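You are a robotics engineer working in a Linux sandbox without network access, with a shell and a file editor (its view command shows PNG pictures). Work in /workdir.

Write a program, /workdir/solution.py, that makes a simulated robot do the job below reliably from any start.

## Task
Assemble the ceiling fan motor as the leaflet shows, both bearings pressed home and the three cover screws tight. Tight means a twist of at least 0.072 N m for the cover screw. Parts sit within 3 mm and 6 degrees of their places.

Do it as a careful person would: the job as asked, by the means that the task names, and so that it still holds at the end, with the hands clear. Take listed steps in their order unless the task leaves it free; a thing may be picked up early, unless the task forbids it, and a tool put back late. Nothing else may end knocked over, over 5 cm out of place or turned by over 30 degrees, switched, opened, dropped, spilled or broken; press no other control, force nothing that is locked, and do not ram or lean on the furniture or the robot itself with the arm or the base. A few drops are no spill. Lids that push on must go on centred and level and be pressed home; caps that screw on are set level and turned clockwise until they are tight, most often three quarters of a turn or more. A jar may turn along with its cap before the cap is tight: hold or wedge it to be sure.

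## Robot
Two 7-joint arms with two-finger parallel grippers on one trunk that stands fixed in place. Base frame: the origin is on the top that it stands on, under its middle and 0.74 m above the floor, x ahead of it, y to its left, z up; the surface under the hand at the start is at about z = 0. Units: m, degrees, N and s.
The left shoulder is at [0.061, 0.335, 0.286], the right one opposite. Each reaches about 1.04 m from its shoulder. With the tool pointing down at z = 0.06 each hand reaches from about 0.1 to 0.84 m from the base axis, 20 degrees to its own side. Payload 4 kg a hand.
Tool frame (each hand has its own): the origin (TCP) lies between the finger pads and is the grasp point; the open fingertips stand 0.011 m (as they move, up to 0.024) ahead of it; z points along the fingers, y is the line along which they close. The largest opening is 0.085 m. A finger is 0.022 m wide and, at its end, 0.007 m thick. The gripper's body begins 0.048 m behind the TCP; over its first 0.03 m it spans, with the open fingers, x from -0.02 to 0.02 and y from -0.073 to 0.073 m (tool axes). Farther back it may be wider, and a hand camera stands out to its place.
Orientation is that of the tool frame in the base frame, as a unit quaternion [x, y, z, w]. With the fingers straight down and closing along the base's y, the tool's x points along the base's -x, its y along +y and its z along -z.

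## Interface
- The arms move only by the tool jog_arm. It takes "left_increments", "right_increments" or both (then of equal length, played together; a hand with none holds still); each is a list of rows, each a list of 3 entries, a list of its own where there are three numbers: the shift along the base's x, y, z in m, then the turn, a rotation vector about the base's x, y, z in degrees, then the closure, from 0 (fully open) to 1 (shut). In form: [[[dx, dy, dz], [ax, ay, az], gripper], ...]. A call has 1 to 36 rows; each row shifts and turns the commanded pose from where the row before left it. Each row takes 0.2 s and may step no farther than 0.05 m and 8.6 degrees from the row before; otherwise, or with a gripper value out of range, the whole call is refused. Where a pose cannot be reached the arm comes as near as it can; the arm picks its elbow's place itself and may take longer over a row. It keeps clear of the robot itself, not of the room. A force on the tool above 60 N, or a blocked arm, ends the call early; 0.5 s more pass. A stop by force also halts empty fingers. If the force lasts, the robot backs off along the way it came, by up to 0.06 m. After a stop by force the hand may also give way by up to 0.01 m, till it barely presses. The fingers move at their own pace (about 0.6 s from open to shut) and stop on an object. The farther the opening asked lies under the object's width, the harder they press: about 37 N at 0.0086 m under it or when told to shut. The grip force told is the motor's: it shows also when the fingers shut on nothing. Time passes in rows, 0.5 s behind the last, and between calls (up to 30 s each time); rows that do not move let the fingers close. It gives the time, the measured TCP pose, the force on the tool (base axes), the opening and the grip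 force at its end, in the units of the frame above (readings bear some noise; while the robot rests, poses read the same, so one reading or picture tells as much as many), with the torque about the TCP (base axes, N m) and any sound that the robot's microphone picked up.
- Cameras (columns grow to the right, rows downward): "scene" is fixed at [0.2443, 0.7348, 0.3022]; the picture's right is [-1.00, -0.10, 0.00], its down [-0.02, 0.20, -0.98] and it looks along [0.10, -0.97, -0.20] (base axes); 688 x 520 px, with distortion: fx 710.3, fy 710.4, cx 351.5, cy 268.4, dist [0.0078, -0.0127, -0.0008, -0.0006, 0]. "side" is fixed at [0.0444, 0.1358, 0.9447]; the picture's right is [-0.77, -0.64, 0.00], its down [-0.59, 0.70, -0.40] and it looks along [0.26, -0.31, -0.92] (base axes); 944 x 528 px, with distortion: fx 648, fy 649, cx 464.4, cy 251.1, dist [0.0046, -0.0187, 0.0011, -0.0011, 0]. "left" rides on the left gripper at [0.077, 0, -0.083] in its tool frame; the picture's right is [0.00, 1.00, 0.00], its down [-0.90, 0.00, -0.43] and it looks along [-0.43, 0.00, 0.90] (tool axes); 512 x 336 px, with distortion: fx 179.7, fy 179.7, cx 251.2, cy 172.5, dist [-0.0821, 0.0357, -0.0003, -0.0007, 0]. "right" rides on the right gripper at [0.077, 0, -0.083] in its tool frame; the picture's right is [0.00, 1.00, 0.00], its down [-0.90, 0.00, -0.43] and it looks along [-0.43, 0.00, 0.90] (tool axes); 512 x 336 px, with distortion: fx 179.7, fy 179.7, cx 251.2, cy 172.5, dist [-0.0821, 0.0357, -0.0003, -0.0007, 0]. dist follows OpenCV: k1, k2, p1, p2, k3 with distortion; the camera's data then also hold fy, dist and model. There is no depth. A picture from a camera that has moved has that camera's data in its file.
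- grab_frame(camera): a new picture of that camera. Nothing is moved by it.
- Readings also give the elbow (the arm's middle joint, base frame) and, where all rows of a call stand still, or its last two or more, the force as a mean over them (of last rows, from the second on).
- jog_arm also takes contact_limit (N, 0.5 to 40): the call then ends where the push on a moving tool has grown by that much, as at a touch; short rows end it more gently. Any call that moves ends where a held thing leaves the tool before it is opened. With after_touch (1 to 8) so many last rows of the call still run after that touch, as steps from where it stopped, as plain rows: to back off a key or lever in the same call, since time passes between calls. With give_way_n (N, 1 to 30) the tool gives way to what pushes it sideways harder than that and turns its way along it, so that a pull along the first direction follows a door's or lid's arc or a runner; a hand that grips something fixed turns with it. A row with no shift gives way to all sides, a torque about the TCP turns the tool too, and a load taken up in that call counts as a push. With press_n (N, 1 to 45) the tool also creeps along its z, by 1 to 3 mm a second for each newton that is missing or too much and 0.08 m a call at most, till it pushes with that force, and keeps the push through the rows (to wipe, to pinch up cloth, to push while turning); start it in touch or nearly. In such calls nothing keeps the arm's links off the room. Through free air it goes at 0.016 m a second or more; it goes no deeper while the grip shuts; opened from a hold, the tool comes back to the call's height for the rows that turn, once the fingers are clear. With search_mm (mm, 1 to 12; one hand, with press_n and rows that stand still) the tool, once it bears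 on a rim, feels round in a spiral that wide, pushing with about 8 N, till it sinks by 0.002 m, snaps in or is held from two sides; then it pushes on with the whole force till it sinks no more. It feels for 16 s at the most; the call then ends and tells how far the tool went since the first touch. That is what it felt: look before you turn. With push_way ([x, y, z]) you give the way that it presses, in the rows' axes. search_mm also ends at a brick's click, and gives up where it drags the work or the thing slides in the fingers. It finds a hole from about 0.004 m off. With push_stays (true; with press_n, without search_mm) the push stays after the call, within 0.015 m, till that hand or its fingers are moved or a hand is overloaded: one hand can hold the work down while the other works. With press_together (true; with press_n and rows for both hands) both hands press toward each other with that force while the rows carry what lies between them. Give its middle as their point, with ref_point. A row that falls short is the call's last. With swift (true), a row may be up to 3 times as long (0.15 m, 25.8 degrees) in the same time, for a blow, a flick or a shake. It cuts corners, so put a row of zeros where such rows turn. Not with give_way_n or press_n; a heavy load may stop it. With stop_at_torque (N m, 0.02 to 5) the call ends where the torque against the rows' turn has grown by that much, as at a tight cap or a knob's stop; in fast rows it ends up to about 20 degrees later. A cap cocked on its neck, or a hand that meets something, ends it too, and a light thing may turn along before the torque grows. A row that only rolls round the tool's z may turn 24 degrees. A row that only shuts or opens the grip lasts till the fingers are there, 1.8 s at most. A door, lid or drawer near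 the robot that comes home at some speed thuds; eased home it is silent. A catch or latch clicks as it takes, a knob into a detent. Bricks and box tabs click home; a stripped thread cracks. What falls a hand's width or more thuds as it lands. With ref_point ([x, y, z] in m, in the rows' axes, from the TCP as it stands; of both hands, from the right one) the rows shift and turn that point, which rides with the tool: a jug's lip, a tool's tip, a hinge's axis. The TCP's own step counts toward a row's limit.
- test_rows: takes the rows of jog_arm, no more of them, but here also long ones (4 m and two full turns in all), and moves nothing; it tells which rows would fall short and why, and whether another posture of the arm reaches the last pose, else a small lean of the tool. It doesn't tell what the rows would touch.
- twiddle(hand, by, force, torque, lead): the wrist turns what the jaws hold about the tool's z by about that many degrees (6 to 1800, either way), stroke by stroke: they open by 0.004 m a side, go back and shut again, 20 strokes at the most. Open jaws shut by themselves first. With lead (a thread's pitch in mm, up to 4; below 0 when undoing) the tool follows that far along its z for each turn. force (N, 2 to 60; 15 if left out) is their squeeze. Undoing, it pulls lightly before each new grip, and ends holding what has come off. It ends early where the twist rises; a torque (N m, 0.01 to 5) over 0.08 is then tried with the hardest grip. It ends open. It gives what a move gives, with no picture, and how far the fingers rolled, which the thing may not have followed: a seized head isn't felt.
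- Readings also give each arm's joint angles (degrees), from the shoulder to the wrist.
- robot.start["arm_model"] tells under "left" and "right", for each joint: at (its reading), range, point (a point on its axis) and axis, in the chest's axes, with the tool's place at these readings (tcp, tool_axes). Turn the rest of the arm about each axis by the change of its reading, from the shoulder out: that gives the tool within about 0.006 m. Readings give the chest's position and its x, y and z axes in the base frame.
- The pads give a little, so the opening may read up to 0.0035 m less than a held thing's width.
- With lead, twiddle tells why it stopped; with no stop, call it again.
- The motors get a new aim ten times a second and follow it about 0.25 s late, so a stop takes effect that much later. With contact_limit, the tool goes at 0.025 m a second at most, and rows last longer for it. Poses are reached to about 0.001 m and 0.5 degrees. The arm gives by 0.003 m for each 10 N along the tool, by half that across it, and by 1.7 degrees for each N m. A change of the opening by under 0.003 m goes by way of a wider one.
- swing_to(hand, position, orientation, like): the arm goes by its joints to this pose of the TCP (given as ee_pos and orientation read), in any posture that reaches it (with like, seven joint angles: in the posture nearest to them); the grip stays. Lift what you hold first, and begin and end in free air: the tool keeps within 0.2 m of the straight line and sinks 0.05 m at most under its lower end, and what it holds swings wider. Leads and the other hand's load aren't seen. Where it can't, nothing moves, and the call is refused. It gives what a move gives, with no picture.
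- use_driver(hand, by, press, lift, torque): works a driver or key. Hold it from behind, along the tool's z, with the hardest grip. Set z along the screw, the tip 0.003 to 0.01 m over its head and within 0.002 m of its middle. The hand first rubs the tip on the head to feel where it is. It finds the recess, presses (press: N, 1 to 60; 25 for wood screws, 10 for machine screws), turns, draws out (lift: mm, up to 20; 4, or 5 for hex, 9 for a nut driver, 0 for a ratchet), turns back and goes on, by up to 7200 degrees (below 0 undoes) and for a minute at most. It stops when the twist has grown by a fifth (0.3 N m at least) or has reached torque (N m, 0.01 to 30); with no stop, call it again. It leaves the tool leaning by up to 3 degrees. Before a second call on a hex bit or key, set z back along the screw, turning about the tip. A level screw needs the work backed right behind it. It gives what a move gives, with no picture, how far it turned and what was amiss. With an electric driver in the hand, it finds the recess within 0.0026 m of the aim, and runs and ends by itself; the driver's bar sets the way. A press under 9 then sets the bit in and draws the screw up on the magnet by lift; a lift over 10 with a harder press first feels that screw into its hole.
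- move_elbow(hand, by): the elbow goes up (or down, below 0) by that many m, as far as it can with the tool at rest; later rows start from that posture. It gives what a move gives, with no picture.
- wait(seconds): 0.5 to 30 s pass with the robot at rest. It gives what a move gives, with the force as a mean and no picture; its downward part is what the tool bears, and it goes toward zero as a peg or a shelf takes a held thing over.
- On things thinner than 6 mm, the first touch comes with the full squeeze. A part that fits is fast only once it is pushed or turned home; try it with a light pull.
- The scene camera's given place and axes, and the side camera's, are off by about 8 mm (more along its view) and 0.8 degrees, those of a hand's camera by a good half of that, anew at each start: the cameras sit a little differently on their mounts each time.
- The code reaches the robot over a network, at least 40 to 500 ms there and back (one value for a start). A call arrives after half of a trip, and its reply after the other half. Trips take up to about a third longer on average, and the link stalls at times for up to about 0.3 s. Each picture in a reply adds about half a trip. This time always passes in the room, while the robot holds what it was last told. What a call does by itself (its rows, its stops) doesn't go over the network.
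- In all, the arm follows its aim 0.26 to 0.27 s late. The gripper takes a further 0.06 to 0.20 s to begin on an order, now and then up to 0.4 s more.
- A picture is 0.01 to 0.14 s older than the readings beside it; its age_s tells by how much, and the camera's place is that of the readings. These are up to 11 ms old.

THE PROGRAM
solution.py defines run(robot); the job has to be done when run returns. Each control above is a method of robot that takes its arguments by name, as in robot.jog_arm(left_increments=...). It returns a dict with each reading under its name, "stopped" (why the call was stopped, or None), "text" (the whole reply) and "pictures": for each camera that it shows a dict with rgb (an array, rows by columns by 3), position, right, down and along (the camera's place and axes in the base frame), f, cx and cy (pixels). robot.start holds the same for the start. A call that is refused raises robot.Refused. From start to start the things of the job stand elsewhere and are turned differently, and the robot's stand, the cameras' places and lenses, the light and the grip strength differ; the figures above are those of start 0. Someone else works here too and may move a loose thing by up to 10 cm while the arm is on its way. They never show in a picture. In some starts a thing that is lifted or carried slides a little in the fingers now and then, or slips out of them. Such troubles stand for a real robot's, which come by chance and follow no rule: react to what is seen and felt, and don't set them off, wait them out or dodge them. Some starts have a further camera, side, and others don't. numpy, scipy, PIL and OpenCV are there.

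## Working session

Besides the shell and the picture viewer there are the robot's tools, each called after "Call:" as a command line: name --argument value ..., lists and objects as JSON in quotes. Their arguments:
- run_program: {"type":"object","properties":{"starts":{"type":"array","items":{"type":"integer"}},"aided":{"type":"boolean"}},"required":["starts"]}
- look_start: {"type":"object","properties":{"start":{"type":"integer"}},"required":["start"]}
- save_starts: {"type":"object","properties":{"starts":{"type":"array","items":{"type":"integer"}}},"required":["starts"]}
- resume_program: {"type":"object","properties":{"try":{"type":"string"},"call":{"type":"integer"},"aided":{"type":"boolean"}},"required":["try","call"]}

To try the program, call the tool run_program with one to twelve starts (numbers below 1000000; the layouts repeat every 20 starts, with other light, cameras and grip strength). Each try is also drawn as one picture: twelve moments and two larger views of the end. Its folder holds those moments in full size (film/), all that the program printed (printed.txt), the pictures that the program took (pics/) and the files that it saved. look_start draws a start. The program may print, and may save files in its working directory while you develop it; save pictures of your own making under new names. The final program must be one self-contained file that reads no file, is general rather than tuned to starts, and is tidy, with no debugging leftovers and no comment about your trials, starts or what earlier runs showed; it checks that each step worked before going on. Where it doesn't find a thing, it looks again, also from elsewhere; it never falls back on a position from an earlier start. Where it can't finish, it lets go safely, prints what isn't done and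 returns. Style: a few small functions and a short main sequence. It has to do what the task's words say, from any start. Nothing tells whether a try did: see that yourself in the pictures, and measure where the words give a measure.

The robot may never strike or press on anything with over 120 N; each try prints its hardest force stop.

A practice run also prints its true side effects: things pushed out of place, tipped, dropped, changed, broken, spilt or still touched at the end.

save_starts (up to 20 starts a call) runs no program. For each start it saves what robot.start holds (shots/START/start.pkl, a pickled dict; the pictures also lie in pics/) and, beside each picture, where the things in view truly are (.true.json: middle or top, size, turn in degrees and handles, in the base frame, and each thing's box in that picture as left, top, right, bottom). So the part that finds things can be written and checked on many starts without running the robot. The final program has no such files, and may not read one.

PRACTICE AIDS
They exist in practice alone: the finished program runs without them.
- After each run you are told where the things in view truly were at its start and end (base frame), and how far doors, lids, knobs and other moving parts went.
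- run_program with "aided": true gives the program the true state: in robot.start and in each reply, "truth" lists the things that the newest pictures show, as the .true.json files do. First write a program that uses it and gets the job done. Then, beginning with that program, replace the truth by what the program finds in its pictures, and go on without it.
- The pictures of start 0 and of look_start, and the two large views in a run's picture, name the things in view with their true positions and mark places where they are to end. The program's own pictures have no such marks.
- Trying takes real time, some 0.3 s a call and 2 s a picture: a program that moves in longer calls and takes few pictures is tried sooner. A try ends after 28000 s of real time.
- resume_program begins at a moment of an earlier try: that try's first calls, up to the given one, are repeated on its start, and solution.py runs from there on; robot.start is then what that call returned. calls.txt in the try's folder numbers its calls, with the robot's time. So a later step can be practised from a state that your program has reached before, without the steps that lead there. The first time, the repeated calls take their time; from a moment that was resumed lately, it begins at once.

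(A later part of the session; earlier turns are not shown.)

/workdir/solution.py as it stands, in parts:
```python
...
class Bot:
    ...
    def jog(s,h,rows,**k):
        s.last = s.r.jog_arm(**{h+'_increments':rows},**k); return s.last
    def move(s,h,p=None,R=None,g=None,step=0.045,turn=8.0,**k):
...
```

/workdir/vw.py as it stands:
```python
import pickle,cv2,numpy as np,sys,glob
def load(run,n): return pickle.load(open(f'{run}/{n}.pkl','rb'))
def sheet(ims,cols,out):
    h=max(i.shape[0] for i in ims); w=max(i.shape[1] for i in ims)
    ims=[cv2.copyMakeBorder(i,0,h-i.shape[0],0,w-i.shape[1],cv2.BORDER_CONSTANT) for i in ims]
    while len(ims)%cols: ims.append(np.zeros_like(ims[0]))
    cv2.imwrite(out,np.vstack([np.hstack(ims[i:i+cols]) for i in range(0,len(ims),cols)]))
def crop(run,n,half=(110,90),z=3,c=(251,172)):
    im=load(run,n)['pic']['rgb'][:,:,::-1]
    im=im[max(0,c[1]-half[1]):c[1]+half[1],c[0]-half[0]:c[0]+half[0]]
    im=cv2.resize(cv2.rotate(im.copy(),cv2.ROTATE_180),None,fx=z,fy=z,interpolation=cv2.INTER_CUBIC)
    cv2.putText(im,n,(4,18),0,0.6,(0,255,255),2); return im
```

View /workdir/start0/pics/000_side.png

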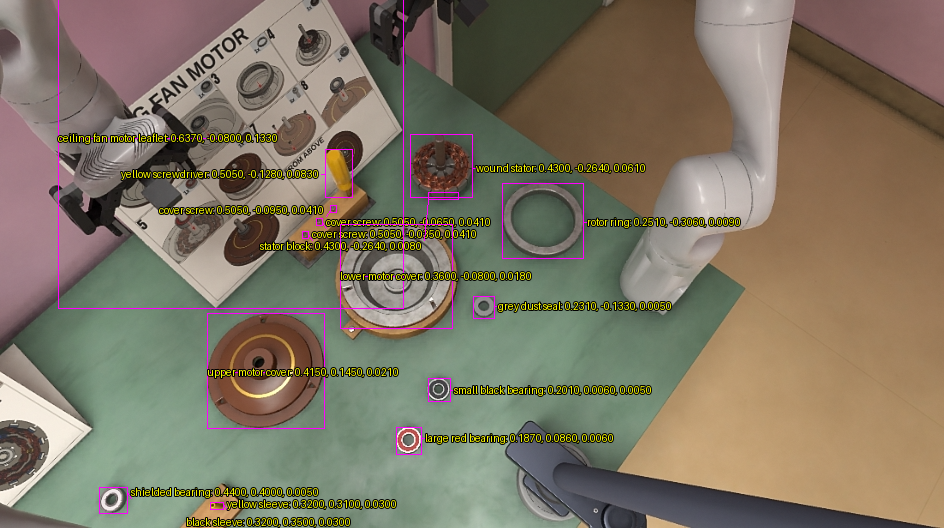

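```bash
cd /workdir && python - <<'E'
import pickle,json,numpy as np
st=pickle.load(open('shots/2/start.pkl','rb'))
print(st.keys())
print(json.dumps(st['arm_model']['right'])[:2500])
print(st['text'][:1500])
for s in range(20):
    st=pickle.load(open(f'shots/{s}/start.pkl','rb'))
    print(s,st['right_joint angles'],st['left_joint angles'],st['chest position'],list(st['pictures']))
print({k:(v if k!='rgb' else v.shape) for k,v in st['pictures']['right'].items()})
E
```

```text
dict_keys(['stopped', 'text', 't', 'left_ee_pos', 'left_orientation', 'left_contact_force', 'left_ft_torque', 'left_grip_width', 'left_grip_force', 'left_joint angles', 'left_elbow', 'right_ee_pos', 'right_orientation', 'right_contact_force', 'right_ft_torque', 'right_grip_width', 'right_grip_force', 'right_joint angles', 'right_elbow', 'chest position', 'chest axes', 'pictures', 'arm_model'])
{"at": [20.45, 12.47, 52.35, 89.21, -9.89, 83.14, -147.56], "range": [[-175.0, 175.0], [-126.0, 126.0], [-175.0, 175.0], [2.0, 145.0], [-175.0, 175.0], [-117.0, 117.0], [-175.0, 175.0]], "point": [[0.06, -0.33, -0.1283], [0.0619, -0.335, 0.0], [0.1067, -0.3251, 0.2055], [0.1525, -0.3039, 0.4098], [0.3304, -0.4095, 0.384], [0.4193, -0.4658, 0.3715], [0.4195, -0.4658, 0.2041]], "axis": [[0.0, 0.0, 1.0], [-0.3493, 0.937, 0.0], [-0.2023, -0.0754, -0.9764], [0.511, 0.8424, -0.1709], [-0.8382, 0.5325, 0.1183], [0.5362, 0.8441, -0.0004], [-0.0008, 0.001, 1.0]], "slides": [false, false, false, false, false, false, false], "tcp": [0.4196, -0.4659, 0.062], "tool_axes": [[-1.0, -0.0002, -0.0008], [-0.0002, 1.0, -0.001], [0.0008, -0.001, -1.0]]}
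t: 0.0
left_ee_pos: [0.452, -0.085, 0.2807]
left_orientation: [0.0, 1.0, 0.0, 0.0]
left_contact_force: [-0.9, 0.4, 0.7]
left_ft_torque: [0.03, -0.01, 0.02]
left_grip_width: 0.0852
left_grip_force: 0.0
left_joint angles: [50.9, 37.7, 9.4, 57.7, -5.7, 85.0, 137.1]
left_elbow: [0.2253, 0.1336, 0.6187]
right_ee_pos: [0.4197, -0.4659, 0.3478]
right_orientation: [0.0, 1.0, -0.001, 0.0]
right_contact_force: [0.9, 0.2, -0.7]
right_ft_torque: [0.01, 0.02, -0.02]
right_grip_width: 0.0855
right_grip_force: 0.1
right_joint angles: [20.4, 12.5, 52.4, 89.2, -9.9, 83.1, -147.6]
right_elbow: [0.1508, -0.3021, 0.6989]
chest position: [-0.0001, -0.0, 0.2857]
chest axes: [[1.0, 0.0, 0.0], [0.0, 1.0, 0.0], [0.0, 0.0, 1.0]]
0 [-40.7, 37.3, -83.2, 89.8, 37.1, 86.0, 136.2] [11.5, 34.6, -29.9, 63.4, 16.5, 85.8, 141.9] [0.0001, 0.0001, 0.2861] ['scene', 'right', 'left', 'side']
1 [-34.4, 20.4, -73.6, 88.6, 19.6, 85.6, 140.2] [8.3, 17.0, -23.7, 87.0, 6.9, 77.4, 147.5] [-0.0001, -0.0, 0.2857] ['scene', 'right', 'left', 'side']
2 [20.4, 12.5, 52.4, 89.2, -9.9, 83.1, -147.6] [50.9, 37.7, 9.4, 57.7, -5.7, 85.0, 137.1] [-0.0001, -0.0, 0.2857] ['scene', 'right', 'left', 'side']
3 [22.5, 13.6, 56.0, 93.5, -11.4, 79.0, -145.0] [29.3, 31.7, -22.3, 56.0, 11.5, 94.2, 132.3] [-0.0001, -0.0001, 0.2858] ['scene', 'right', 'left', 'side']
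4 [-48.0, 36.7, -88.7, 91.0, 36.7, 88.4, 138.4] [13.1, 25.3, -27.9, 85.2, 12.1, 72.5, 137.7] [0.0, 0.0001, 0.2856] ['scene', 'right', 'left', 'side']
5 [122.4, -42.3, 77.2, 96.2, 41.2, 93.9, 133.8] [-3.2, 21.0, -44.2, 81.2, 14.5, 83.5, 139.4] [-0.0001, -0.0, 0.2858] ['scene', 'right', 'left', 'side']
6 [-28.6, 23.1, 13.5, 81.6, -5.4, 75.9, -137.6] [21.3, 34.3, -39.9, 56.3, 21.3, 95.7, 126.2] [0.0, -0.0, 0.2859] ['scene', 'right', 'left', 'side']
7 [-13.3, 23.1, 27.9, 88.2, -11.1, 71.5, -137.2] [28.1, 33.5, -28.1, 54.0, 15.2, 95.4, 129.4] [0.0, -0.0002, 0.2858] ['scene', 'right', 'left', 'side']
8 [-22.9, 27.4, 25.0, 79.7, -11.6, 75.4, -131.7] [47.2, 37.1, 4.0, 44.1, -2.4, 98.9, 135.6] [0.0, -0.0002, 0.2856] ['scene', 'right', 'left', 'side']
9 [5.4, 21.9, 47.7, 79.3, -16.0, 85.6, -138.6] [19.5, 38.5, -51.6, 53.6, 29.6, 99.0, 120.8] [0.0, 0.0001, 0.2858] ['scene', 'right', 'left', 'side']
10 [-28.3, 33.5, -65.8, 88.6, 31.0, 78.1, 139.5] [5.3, 22.0, -34.7, 82.8, 12.5, 79.1, 139.6] [0.0, -0.0002, 0.2856] ['scene', 'right', 'left', 'side']
11 [112.3, -29.5, 71.3, 104.4, 27.8, 86.3, 134.4] [24.4, 12.5, -17.8, 89.1, 3.9, 79.1, 137.5] [-0.0001, 0.0001, 0.2856] ['scene', 'right', 'left', 'side']
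12 [-43.7, 35.2, -84.5, 88.4, 35.1, 88.1, 139.1] [13.6, 24.5, -27.7, 82.3, 11.5, 75.9, 138.1] [0.0, -0.0002, 0.2858] ['scene', 'right', 'left', 'side']
13 [-15.3, 16.1, -48.3, 89.4, 12.1, 79.9, 146.0] [27.5, 12.6, -14.4, 88.4, 3.1, 79.5, 137.9] [0.0, -0.0003, 0.2857] ['scene', 'right', 'left', 'side']
14 [-21.7, 17.3, 20.1, 83.2, -5.9, 80.5, -138.0] [52.5, 27.4, 0.3, 60.8, -0.1, 91.8, 127.7] [0.0, 0.0, 0.2858] ['scene', 'right', 'left', 'side']
15 [35.8, 29.8, 60.5, 91.4, -26.7, 74.6, -151.2] [21.6, 27.2, -20.3, 81.3, 9.5, 73.1, 137.4] [-0.0, -0.0001, 0.2859] ['scene', 'right', 'left', 'side']
16 [38.3, 26.8, 71.5, 87.9, -25.5, 83.6, -145.8] [12.0, 24.5, -27.1, 88.2, 11.6, 70.1, 139.0] [-0.0001, -0.0001, 0.2858] ['scene', 'right', 'left', 'side']
17 [12.5, 11.0, 48.6, 87.9, -8.3, 84.8, -143.7] [51.3, 24.3, 2.4, 66.2, -1.1, 89.5, 130.9] [0.0, 0.0001, 0.2857] ['scene', 'right', 'left', 'side']
18 [43.3, 24.1, 74.7, 90.7, -23.4, 83.1, -147.1] [37.3, 26.5, 0.0, 62.1, 0.0, 91.3, 142.7] [0.0, -0.0001, 0.2861] ['scene', 'right', 'left', 'side']
19 [-44.1, 31.0, -81.6, 84.4, 30.7, 90.5, 144.1] [-3.4, 22.0, -43.0, 88.1, 15.2, 75.9, 138.8] [-0.0, -0.0001, 0.286] ['scene', 'right', 'left', 'side']
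{'position': array([ 0.3784, -0.2955,  0.4291]), 'right': array([1.2e-03, 1.0e+00, 2.0e-04]), 'down': array([ 0.9026, -0.0012,  0.4307]), 'along': array([ 4.307e-01, -4.000e-04, -9.026e-01]), 'f': 179.7, 'cx': 251.2, 'cy': 172.5, 'fy': 179.7, 'dist': array([-0.0821,  0.0357, -0.0003, -0.0007,  0.    ]), 'model': 'radial', 'age_s': 0.045, 'rgb': (336, 512, 3)}
```

```bash
cd /workdir && python - <<'E'
import cv2
from vw import *
ims=[cv2.resize(cv2.imread(f'shots/{s}/pics/000_scene.png'),(640,484)) for s in (9,14,11,5)]
sheet(ims,2,'v/a.png')
E
```

```text
(no output)
```

View /workdir/v/a.png

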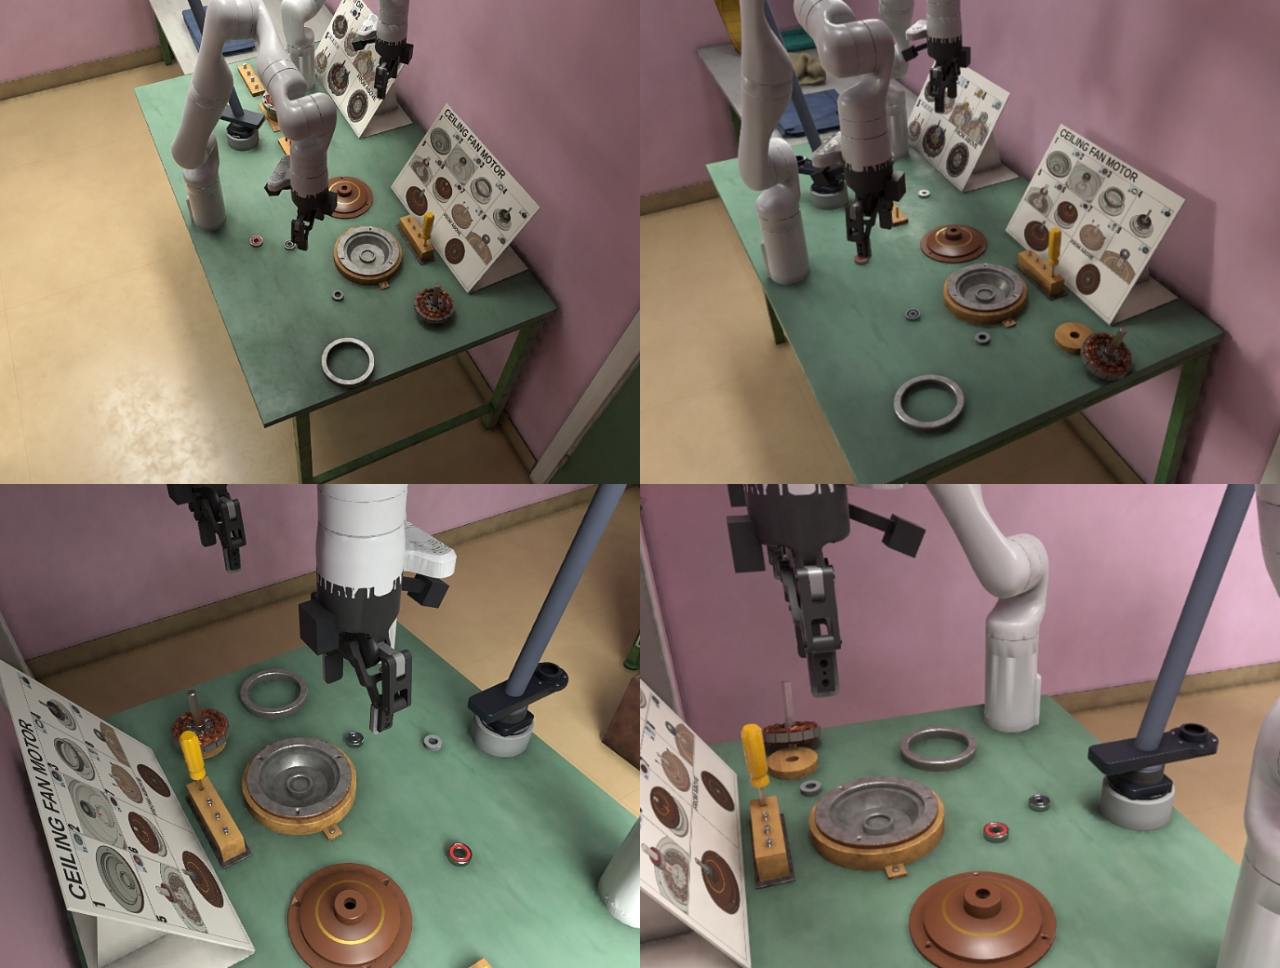

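```bash
mkdir -p /workdir/src && cd /workdir && cat > src/motion.py <<'E'
import cv2
import numpy as np
from scipy.optimize import least_squares
from scipy.spatial.transform import Rotation as Rot

UP = np.array([0.0, 0.0, 1.0])
FLIP = Rot.from_euler('x', 180, degrees=True)
FULL_OPENING = 0.085
WRIST_BEHIND_TCP = 0.31
WRIST_REACH = (0.252, 0.715)


class Trouble(Exception):
    """A step did not work."""


def turn(axis, degrees):
    return Rot.from_euler(axis, degrees, degrees=True)


def wrap(angle, period=360):
    return (angle + period / 2) % period - period / 2


def bearing_of(vector):
    return np.degrees(np.arctan2(vector[1], vector[0]))


def toward(degrees):
    return np.array([np.cos(np.radians(degrees)), np.sin(np.radians(degrees)), 0.0])


def at_height(point, z):
    return np.array([point[0], point[1], z])


def facing(heading, lean=0.0):
    """Fingers down, the camera on the side of heading, the fingertips leaning to that side."""
    return turn('z', heading) * turn('y', -lean) * FLIP


def heading_of(rot):
    quat = (rot * FLIP).as_quat()
    return wrap(2 * np.degrees(np.arctan2(quat[2], quat[3])))


def fingertip(opening):
    """How far the fingertips stand ahead of the TCP."""
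    return np.interp(opening, [0, 0.013, 0.032, 0.043, 0.06, 0.085], [0.0239, 0.0243, 0.0237, 0.0223, 0.0189, 0.011])


def hand_balls(opening):
    """The hand as balls (x, y, z, radius) in the tool frame."""
    balls = [(0, 0, -0.068, 0.021), (0, 0, -0.11, 0.04), (0.08, 0, -0.09, 0.022), (-0.045, 0, -0.115, 0.028)]
    balls += [(0, 0, z, 0.047) for z in (-0.16, -0.22, -0.29)]
    for side in (-1, 1):
        finger = side * (opening / 2 + 0.004)
        balls += [(x, finger, fingertip(opening) - 0.006, 0.006) for x in (-0.005, 0.005)]
        balls += [(0, finger + side * 0.004, -0.005, 0.012), (0, side * (0.03 + opening / 4), -0.035, 0.017),
                  (0, side * 0.03, -0.068, 0.021), (0, side * 0.052, -0.065, 0.021), (0.06, side * 0.025, -0.16, 0.03)]
    return np.array(balls)


def clearance(pos, rot, balls, posts):
    """The least gap between balls that ride on the tool and upright posts (x, y, radius, top)."""
    middles = pos + rot.apply(balls[:, :3])
    beside = np.linalg.norm(middles[:, None, :2] - posts[:, :2], axis=2) - posts[:, 2]
    above = middles[:, None, 2] - posts[:, 3]
    return (np.hypot(np.maximum(beside, 0), np.maximum(above, 0)) - balls[:, 3:]).min()


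class Arm:
    def __init__(self, robot, side):
        self.robot, self.side, self.reading = robot, side, robot.start
        model = robot.start['arm_model'][side]
        self.shoulder = np.add(model['point'][1], robot.start['chest position'])
        self.roll_sign = -np.sign(np.dot(model['axis'][6], model['tool_axes'][2]))
        self.opening = FULL_OPENING
        self.posts = np.array([[0, 0, 0.075, 0.12], [0, 0.02, 0.04, 0.5]])
        self.load = np.zeros((0, 4))

    @property
    def pos(self):
        return np.array(self.reading[self.side + '_ee_pos'])

    @property
    def rot(self):
        return Rot.from_quat(self.reading[self.side + '_orientation'])

    @property
    def width(self):
        return self.reading[self.side + '_grip_width']

    def azimuth(self, point):
        return bearing_of(np.subtract(point[:2], self.shoulder[:2]))

    def balls(self, opening=None):
        return np.vstack([hand_balls(self.width if opening is None else opening), self.load])

    def rows(self, poses, step=0.045, swivel=8.0):
        rows, pos, rot = [], self.pos, self.rot
        for next_pos, next_rot in poses:
            shift, spin = next_pos - pos, (next_rot * rot.inv()).as_rotvec(degrees=True)
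            count = int(np.ceil(max(np.linalg.norm(shift) / step, np.linalg.norm(spin) / swivel, 1e-9)))
            rows += [[(shift / count).tolist(), (spin / count).tolist(), 1 - self.opening / FULL_OPENING]] * count
            pos, rot = next_pos, next_rot
        return rows

    def play(self, rows, **options):
        """Runs rows; gives the reason for an early stop, if any."""
        for first in range(0, len(rows), 36):
            self.reading = self.robot.jog_arm(**{self.side + '_increments': rows[first:first + 36]}, **options)
            if self.reading['stopped']:
                break
        return self.reading['stopped']

    def move(self, pos, rot=None, step=0.045, **options):
        return self.play(self.rows([(pos, self.rot if rot is None else rot)], step), **options)

    def rest(self, count=2, **options):
        return self.play(self.rows([(self.pos, self.rot)]) * count, **options)

    def fingers(self, opening):
        self.opening = opening
        self.rest(3)

    def settle(self, pos, rot, tolerance=0.0004):
        self.move(pos, rot, 0.02)
        for _ in range(4):
            if np.linalg.norm((pos - self.pos) * [1, 1, 0.5]) > tolerance:
                self.move(self.pos + 0.8 * (pos - self.pos))

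    def within_reach(self, pos, rot):
        """The nearest place at this height where the wrist is neither too near its shoulder nor too far."""
        wrist = pos - WRIST_BEHIND_TCP * rot.apply(UP) - self.shoulder
        out = np.hypot(*wrist[:2])
        limits = np.sqrt(np.maximum(np.square(WRIST_REACH) - wrist[2] ** 2, 0.15 ** 2))
        return pos + (np.clip(out, *limits) / out - 1) * at_height(wrist, 0)

    def arc(self, pos, rot, height):
        """Poses that lead up to height, round the shoulder, and down to the goal, the wrist roll within its range."""
        def polar(p, r, roll):
            heading, azimuth = heading_of(r), self.azimuth(p)
            tilt = (turn('z', -heading) * r * FLIP).as_rotvec(degrees=True)
            return np.r_[np.hypot(*(p - self.shoulder)[:2]), azimuth, p[2], roll + wrap(heading - azimuth - roll), tilt]

        start = polar(self.pos, self.rot, self.roll_sign * self.reading[self.side + '_joint angles'][6])
        goal = polar(pos, rot, 0)
        keys = [start, start.copy(), goal.copy(), goal]
        keys[1][2], keys[2][2] = max(height, start[2]), max(height, goal[2])
        poses = []
        for a, b in zip(keys, keys[1:]):
            d = b - a
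            length = np.linalg.norm([d[0], np.radians(d[1]) * max(a[0], b[0]), d[2]])
            count = int(np.ceil(max(length / 0.04, np.linalg.norm([d[1] + d[3], *d[4:]]) / 7.5)))
            for q in np.linspace(a, b, count + 1)[1:]:
                r = turn('z', q[1] + q[3]) * Rot.from_rotvec(q[4:], degrees=True) * FLIP
                poses.append((self.within_reach(at_height(self.shoulder, q[2]) + q[0] * toward(q[1]), r), r))
        return poses or [(pos, rot)]

    def route(self, pos, rot):
        """The lowest arc that passes over what stands on the table."""
        balls = self.balls()
        wanted = min(0.025, clearance(self.pos, self.rot, balls, self.posts), clearance(pos, rot, balls, self.posts))
        for height in np.arange(0.09, 0.36, 0.03):
            poses = self.arc(pos, rot, height)
            if min(clearance(p, r, balls, self.posts) for p, r in poses) >= wanted - 0.002:
                break
        return poses

    def can_follow(self, poses):
        rows = self.rows(poses[::-1][::len(poses) // 30 + 1][::-1], step=1, swivel=90)
        reply = self.robot.test_rows(**{self.side + '_increments': rows})
        self.why = reply['text']
        return 'every row is in reach' in reply['text']

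    def travel(self, pos, rot):
        stopped = self.play(self.rows(self.route(pos, rot)))
        if stopped:
            raise Trouble(stopped)

    def choose(self, options, opening, rise):
        """The best of the options (cost, pos, rot) that can be reached from rise above, with room for the hand."""
        balls, ranked = self.balls(opening), []
        for cost, pos, rot in options:
            if np.linalg.norm(self.within_reach(pos, rot) - pos) < 1e-4:
                gap = min(clearance(pos + UP * z, rot, balls, self.posts) for z in (0, rise / 2, rise))
                roll = abs(wrap(heading_of(rot) - self.azimuth(pos)))
                ranked.append((cost + roll / 30 + max(0, roll - 120) / 2 + 1500 * max(0, 0.012 - gap)
                               + 100 * max(0, 0.04 - gap), pos, rot))
        for _, pos, rot in sorted(ranked, key=lambda option: option[0])[:40]:
            if self.can_follow(self.route(self.within_reach(pos + UP * rise, rot), rot) + [(pos, rot)]):
                return pos, rot
        raise Trouble('no pose of the hand reaches it')
E
cat > src/dev.py <<'E'


import pickle, time
TRUTH = {}
def note(arm):
    for t in arm.reading.get('truth', []):
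        TRUTH[t['name'] + ('%.2f' % t['centre'][1] if t['name'] == 'cover screw' else '')] = t
def snap(arm, name):
    r = arm.robot.grab_frame(camera=arm.side); p = r['pictures'][arm.side]
    for t in r.get('truth', []):
        TRUTH[t['name'] + ('%.2f' % t['centre'][1] if t['name'] == 'cover screw' else '')] = t
    pickle.dump({'pic': p, 'pos': arm.pos, 'quat': arm.rot.as_quat(), 'width': arm.width, 'joints': arm.reading[arm.side + '_joint angles'], 'truth': r.get('truth'), 'all': dict(TRUTH)}, open(name + '.pkl', 'wb'))
    return p
def true(name):
    return [t for k, t in TRUTH.items() if name in k and 'leaflet' not in k]
E
cat > src/collect.py <<'E'

def run(robot):
    t0 = time.time()
    arm, left = Arm(robot, 'right'), Arm(robot, 'left')
    note(arm)
    left.play(left.rows(left.arc(left.shoulder * [1, 1, 0] + 0.3 * toward(-20) + UP * 0.42, facing(-20), 0.42)))
    print('left', left.pos, left.reading['left_joint angles'], left.reading['stopped'])
    arm.move(at_height(arm.pos, 0.38))
    home = at_height(arm.shoulder, 0.36) + 0.40 * toward(0)
    try:
        arm.reading = robot.swing_to(hand='right', position=home.tolist(), orientation=facing(0).as_quat().tolist(), like=[0, 10, 0, 90, 0, 80, 0])
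    except robot.Refused as e:
        print('REFUSED', e)
    print('home', arm.pos, arm.reading['right_joint angles'], arm.reading['stopped'], arm.reading['t'])
    def view(az, r, lean, name):
        p = at_height(arm.shoulder, 0.34) + r * toward(az)
        arm.travel(p, facing(az, lean)); snap(arm, name)
        if np.linalg.norm(arm.pos - p) > 0.004: print('short', name, arm.pos - p)
    for i, (az, r, lean) in enumerate([(0, 0.48, 20), (0, 0.33, 0), (-40, 0.33, 0), (-35, 0.45, 20), (40, 0.33, 0), (35, 0.45, 20)]):
        view(az, r, lean, 'sv%d' % i)
    C = np.array(true('lower')[0]['centre']); kit = true('lower')[0]['yaw'] + 90
    D = C + 0.145 * toward(kit) - 0.048 * toward(kit + 90)
    if abs(kit) < 10:
        left.play(left.rows(left.arc(left.shoulder * [1, 1, 0] + 0.3 * toward(70) + UP * 0.42, facing(70), 0.42)))
    view(70, 0.45, 10, 'sv6'); view(75, 0.30, -5, 'sv7')
    base = arm.posts
    leaf = [[*(C + u * toward(kit) + v * toward(kit + 90))[:2], 0.04, top] for u, top in ((0.23, 0.07), (0.28, 0.15), (0.34, 0.27)) for v in np.arange(-0.18, 0.19, 0.06)]
    size = {'lower': (0.1, 0.036), 'upper': (0.084, 0.042), 'rotor': (0.064, 0.018), 'wound': (0.05, 0.12), 'black bear': (0.016, 0.01), 'red bear': (0.018, 0.011), 'seal': (0.016, 0.01)}
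    def posts(skip=None):
        arm.posts = np.vstack([base, leaf, [[*D[:2], 0.014, 0.161]], [[*true(n)[0]['centre'][:2], *s] for n, s in size.items() if n != skip and true(n)]])
    posts()
    az = arm.azimuth(C); rs = np.random.RandomState(1)
    for i, (rel, lean, d) in enumerate([(-120, 0, 0.13), (-60, 22, 0.13), (0, -15, 0.14), (0, 20, 0.19), (60, 20, 0.12), (120, -10, 0.12)]):
        R = facing(az + rel, lean)
        p = at_height(C, 0.02) - R.apply([0.0 + 0.012, 0, d])
        try:
            arm.travel(p, R); snap(arm, 'cal%d' % i)
        except Trouble as e: print('TROUBLE', i, e)
        g = clearance(p, R, arm.balls(), arm.posts)
        if np.linalg.norm(arm.pos - p) > 0.004 or g < 0.02: print('cal', i, np.round(arm.pos - p, 3), round(g, 3))
    for name, z, w, op, off in (('black bear', 0.005, 0.032, 0.055, 0), ('rotor', 0.003, 0.013, 0.035, 0.0575), ('red bear', 0.002, 0.035, 0.06, 0), ('upper', 0.029, 0.043, 0.07, 0), ('seal', 0.002, 0.032, 0.055, 0)):
        if not true(name): print('never seen', name); continue
        P = np.array(true(name)[0]['centre']); az = arm.azimuth(P); posts(name)
        opts = []
        for rel in range(-150, 151, 15):
            for lean in (0, 8, -8, 15, -15, 22, -22, 30, -30, 38, -38):
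                R = facing(az + rel, lean)
                for s in ((1, -1) if off else (0,)):
                    tipc = at_height(P, z + 0.011 * abs(np.sin(np.radians(lean)))) + R.apply([0, s * off, 0])
                    opts.append((abs(lean) / 2, tipc - R.apply([0, 0, fingertip(w)]), R))
        try:
            t1 = time.process_time()
            p, R = arm.choose(opts, op, 0.06)
            print(name, np.round(P[:2], 3), 'rel %d lean %d gap %.3f cpu %.1f' % (wrap(heading_of(R) - az), np.degrees(np.arcsin(R.apply([1, 0, 0])[2])), clearance(p, R, arm.balls(op), arm.posts), time.process_time() - t1), end=' ')
            posts()
            q = at_height(P, 0.01) - R.apply([0.012, 0, 0.14 if off or name == 'upper' else 0.10])
            arm.travel(arm.within_reach(q, R), R); snap(arm, name[:3] + '0')
            q = arm.within_reach(p + UP * 0.05, R)
            arm.travel(q, R); snap(arm, name[:3] + '1')
            print(np.round(np.linalg.norm(arm.pos - q), 3), np.round(arm.reading['right_joint angles']).astype(int))
        except Trouble as e: print(name, 'TROUBLE', e, arm.why[:200])
    posts()
    for name, P, views in (('wound', np.array(true('wound')[0]['centre']), [(-70, 10, 0.17), (0, 25, 0.17), (70, 10, 0.17)]),
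                           ('screws', at_height(C, 0.045) + 0.145 * toward(kit) + 0.015 * toward(kit + 90), None)):
        for i in range(3):
            if views:
                rel, lean, d = views[i]; R = facing(arm.azimuth(P) + rel, lean)
                q = P - R.apply([0.02, 0, d])
            else:
                R = facing(kit + 90, (-20, 0, -20)[i]) if i < 3 else None
                q = P - R.apply([0.012, 0, (0.10, 0.16, 0.06)[i]])
            try:
                arm.travel(arm.within_reach(q, R), R); snap(arm, name[:3] + str(i))
            except Trouble as e: print(name, 'TROUBLE', e)
    arm.travel(at_height(arm.pos, 0.25), arm.rot)
    print('t', arm.reading['t'], 'real', round(time.time() - t0))
E
cat src/motion.py src/dev.py src/collect.py > solution.py && python -c "import solution"
```

```text
(no output)
```

Call:
run_program --starts '[5,8,14]' --aided true

```text
start 5: the program ran to its end; ended at 114 s after 70 calls; force stops 0; side effects: none; picture: runs/012_start5/film.png
truly, at the start (base frame, m): rotor ring middle [0.218, -0.261, 0.009], turned -85.0 degrees; wound stator middle [0.445, -0.372, 0.056], turned 68.0 degrees; upper motor cover middle [0.287, 0.138, 0.021], turned 106.0 degrees; grey dust seal middle [0.435, -0.21, 0.005], turned -154.0 degrees; small black bearing middle [0.125, -0.057, 0.005], turned 20.0 degrees; large red bearing middle [0.212, -0.011, 0.006], turned 86.0 degrees; cover screw middle [0.505, -0.035, 0.041], turned -90.0 degrees; cover screw middle [0.505, -0.065, 0.041], turned -90.0 degrees; cover screw middle [0.505, -0.095, 0.041], turned -90.0 degrees; yellow screwdriver middle [0.505, -0.128, 0.083], turned -90.0 degrees; stator block middle [0.454, -0.292, 0.008],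 turned -94.0 degrees; yellow sleeve middle [0.32, 0.31, 0.03], turned -90.0 degrees; ceiling fan motor leaflet middle [0.637, -0.08, 0.133], turned -90.0 degrees; lower motor cover middle [0.36, -0.08, 0.018], turned -90.0 degrees; black sleeve middle [0.32, 0.35, 0.03], turned -90.0 degrees; red sleeve middle [0.32, 0.39, 0.03], turned -90.0 degrees
truly, at the end (base frame, m): rotor ring middle [0.218, -0.261, 0.009], turned -85.0 degrees; wound stator middle [0.445, -0.372, 0.056], turned 68.0 degrees; upper motor cover middle [0.287, 0.138, 0.021], turned 106.0 degrees; grey dust seal middle [0.435, -0.21, 0.005], turned -154.0 degrees; small black bearing middle [0.125, -0.057, 0.005], turned 20.0 degrees; large red bearing middle [0.212, -0.011, 0.006], turned 86.0 degrees; cover screw middle [0.505, -0.035, 0.041], turned -90.0 degrees; cover screw middle [0.505, -0.065, 0.041], turned -90.0 degrees; cover screw middle [0.505, -0.095, 0.041], turned -90.0 degrees; yellow screwdriver middle [0.505, -0.128, 0.083], turned -90.0 degrees; ceiling fan motor leaflet middle [0.637, -0.08, 0.133], turned -90.0 degrees; lower motor cover middle [0.36, -0.08, 0.018], turned -90.0 degrees; stator block middle [0.454, -0.292, 0.008], turned -94.0 degrees; large stator middle [0.36, 0.57, 0.061], turned -90.0 degrees
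left [0.3417 0.2331 0.42  ] [-4.2, -1.8, -21.9, 87.4, -0.5, 94.1, 2.1] None
home [ 0.4642 -0.3268  0.3602] [5.2, 12.3, 6.4, 82.7, -1.4, 85.0, 1.0] None 15.1
short sv2 [-9.46662293e-05 -1.58008880e-03 -3.80000000e-03]
black bear [ 0.125 -0.057] rel -60 lean 0 gap 0.013 cpu 0.1 0.002 [ 64  23 -16 134  15  24 -75]
rotor [ 0.218 -0.261] rel -15 lean -14 gap 0.054 cpu 0.1 0.001 [ -3  23 -11 140   8  34  -7]
red bear [ 0.212 -0.011] rel 0 lean 0 gap 0.013 cpu 0.1 0.001 [ 46  31 -24 121  23  32 -22]
upper [0.287 0.138] rel 0 lean 0 gap 0.092 cpu 0.1 0.002 [ 49  43 -26  88  22  54 -17]
seal [ 0.435 -0.21 ] rel -44 lean 0 gap 0.022 cpu 0.1 0.001 [ 15  31  -3 114   2  34 -46]
t 114.3 real 117

start 8: the program ran to its end; ended at 97 s after 70 calls; force stops 0; side effects: none; picture: runs/012_start8/film.png
truly, at the start (base frame, m): rotor ring middle [0.163, -0.57, 0.009], turned 28.0 degrees; wound stator middle [0.415, -0.609, 0.056], turned 65.0 degrees; upper motor cover middle [0.411, -0.178, 0.021], turned 81.0 degrees; grey dust seal middle [0.133, -0.398, 0.005], turned 57.0 degrees; small black bearing middle [0.251, -0.238, 0.005], turned -26.0 degrees; large red bearing middle [0.174, -0.312, 0.006], turned 140.0 degrees; cover screw middle [0.505, -0.335, 0.041], turned -90.0 degrees; cover screw middle [0.505, -0.365, 0.041], turned -90.0 degrees; cover screw middle [0.505, -0.395, 0.041], turned -90.0 degrees; yellow screwdriver middle [0.505, -0.428, 0.083], turned -90.0 degrees; stator block middle [0.471, -0.532, 0.008], turned -107.0 degrees; ceiling fan motor leaflet middle [0.637, -0.38, 0.133], turned -90.0 degrees; lower motor cover middle [0.36, -0.38, 0.018], turned -90.0 degrees; yellow sleeve middle [0.32, 0.01, 0.03], turned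 -90.0 degrees; black sleeve middle [0.32, 0.05, 0.03], turned -90.0 degrees; red sleeve middle [0.32, 0.09, 0.03], turned -90.0 degrees
truly, at the end (base frame, m): rotor ring middle [0.163, -0.57, 0.009], turned 28.0 degrees; wound stator middle [0.415, -0.609, 0.056], turned 65.0 degrees; upper motor cover middle [0.411, -0.178, 0.021], turned 81.0 degrees; grey dust seal middle [0.133, -0.398, 0.005], turned 57.0 degrees; small black bearing middle [0.251, -0.238, 0.005], turned -26.0 degrees; large red bearing middle [0.174, -0.312, 0.006], turned 140.0 degrees; cover screw middle [0.505, -0.335, 0.041], turned -90.0 degrees; cover screw middle [0.505, -0.365, 0.041], turned -90.0 degrees; cover screw middle [0.505, -0.395, 0.041], turned -90.0 degrees; yellow screwdriver middle [0.505, -0.428, 0.083], turned -90.0 degrees; ceiling fan motor leaflet middle [0.637, -0.38, 0.133], turned -90.0 degrees; lower motor cover middle [0.36, -0.38, 0.018], turned -90.0 degrees; stator block middle [0.471, -0.532, 0.008], turned -107.0 degrees
left [0.3455 0.2318 0.4192] [45.4, -2.4, 25.4, 88.1, 1.0, 94.2, -0.1] None
home [ 0.4579 -0.3351  0.3606] [1.9, 11.6, 3.6, 83.5, -0.7, 85.0, 1.6] None 14.3
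cal 0 [ 0.002 -0.001  0.003] 0.073
cal 3 [ 0.029 -0.003 -0.001] 0.146
black bear [ 0.251 -0.238] rel 0 lean -8 gap 0.028 cpu 0.1 0.002 [ 29  21   5 138  -3  30   5]
rotor [ 0.163 -0.57 ] rel 15 lean 0 gap 0.065 cpu 0.2 0.001 [-31  21  29 141 -26  23  32]
red bear [ 0.174 -0.312] rel 15 lean -30 gap 0.031 cpu 0.0 0.003 [ 27  29  11 138   0  42  10]
upper [ 0.411 -0.178] rel 0 lean 0 gap 0.067 cpu 0.1 0.004 [ 30  27   9 116  -6  38   7]
seal [ 0.133 -0.398] rel 0 lean -30 gap 0.042 cpu 0.0 0.002 [-20  32  29 140 -15  43  23]
t 96.8 real 108

start 14: the program ran to its end; ended at 96 s after 69 calls; force stops 0; side effects: none; picture: runs/012_start14/film.png
truly, at the start (base frame, m): rotor ring middle [0.508, -0.631, 0.009], turned 58.0 degrees; wound stator middle [0.813, -0.442, 0.056], turned 110.0 degrees; upper motor cover middle [0.393, -0.111, 0.021], turned -33.0 degrees; grey dust seal middle [0.554, -0.433, 0.005], turned 126.0 degrees; small black bearing middle [0.391, -0.402, 0.005], turned -70.0 degrees; large red bearing middle [0.201, -0.241, 0.006], turned 157.0 degrees; yellow sleeve middle [0.219, -0.049, 0.03], turned -45.0 degrees; black sleeve middle [0.191, -0.021, 0.03], turned -45.0 degrees; red sleeve middle [0.163, 0.007, 0.03], turned -45.0 degrees; sleeve rack middle [0.177, -0.007, 0.014], turned -45.0 degrees; yellow screwdriver middle [0.66, -0.228, 0.083], turned -45.0 degrees; shielded bearing middle [0.24, 0.099, 0.005], turned -45.0 degrees; blue sleeve middle [0.134, 0.035, 0.03], turned -45.0 degrees; lower motor cover middle [0.523, -0.297, 0.018], turned -45.0 degrees; ceiling fan motor leaflet middle [0.719, -0.101, 0.133], turned -45.0 degrees
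truly, at the end (base frame, m): rotor ring middle [0.508, -0.631, 0.009], turned 58.0 degrees; wound stator middle [0.813, -0.442, 0.056], turned 110.0 degrees; upper motor cover middle [0.393, -0.111, 0.021], turned -33.0 degrees; grey dust seal middle [0.554, -0.433, 0.005], turned 126.0 degrees; small black bearing middle [0.391, -0.402, 0.005], turned -70.0 degrees; large red bearing middle [0.201, -0.241, 0.006], turned 157.0 degrees; cover screw middle [0.594, -0.163, 0.041], turned -45.0 degrees; cover screw middle [0.615, -0.184, 0.041], turned -45.0 degrees; cover screw middle [0.636, -0.205, 0.041], turned -45.0 degrees; yellow screwdriver middle [0.66, -0.228, 0.083], turned -45.0 degrees; ceiling fan motor leaflet middle [0.719, -0.101, 0.133], turned -45.0 degrees; lower motor cover middle [0.523, -0.297, 0.018], turned -45.0 degrees; stator block middle [0.735, -0.382, 0.008], turned -45.0 degrees; stator leaflet middle [0.257, 0.356, 0.133], turned -45.0 degrees; shielded bearing middle [0.24, 0.099, 0.005], turned -45.0 degrees
left [0.3468 0.2304 0.4192] [41.1, -2.0, 21.2, 87.8, 0.8, 94.2, 0.1] None
home [ 0.4575 -0.3351  0.3597] [0.8, 11.6, 2.1, 83.7, -0.3, 84.8, 1.3] None 14.7
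short sv2 [-0.00219467 -0.00338009  0.0007    ]
short sv3 [ 0.00028158  0.0025094  -0.0035    ]
short sv7 [ 0.00345429 -0.00027775 -0.0024    ]
black bear [ 0.391 -0.402] rel 14 lean 0 gap 0.038 cpu 0.2 0.001 [-28  28 -21 124  20  31  -4]
rotor [ 0.508 -0.631] rel 0 lean 0 gap 0.188 cpu 0.3 0.005 [-47  46 -11  82  10  53  -1]
red bear [ 0.201 -0.241] rel 0 lean -14 gap 0.044 cpu 0.1 0.001 [  7  27 -33 139  22  35 -24]
upper [ 0.393 -0.111] rel 0 lean 0 gap 0.074 cpu 0.1 0.004 [ 11  32 -31 113  25  41 -23]
seal [ 0.554 -0.433] rel -60 lean 0 gap 0.028 cpu 0.1 0.002 [-13  41  -2  93   2  46 -62]
t 95.8 real 108
```

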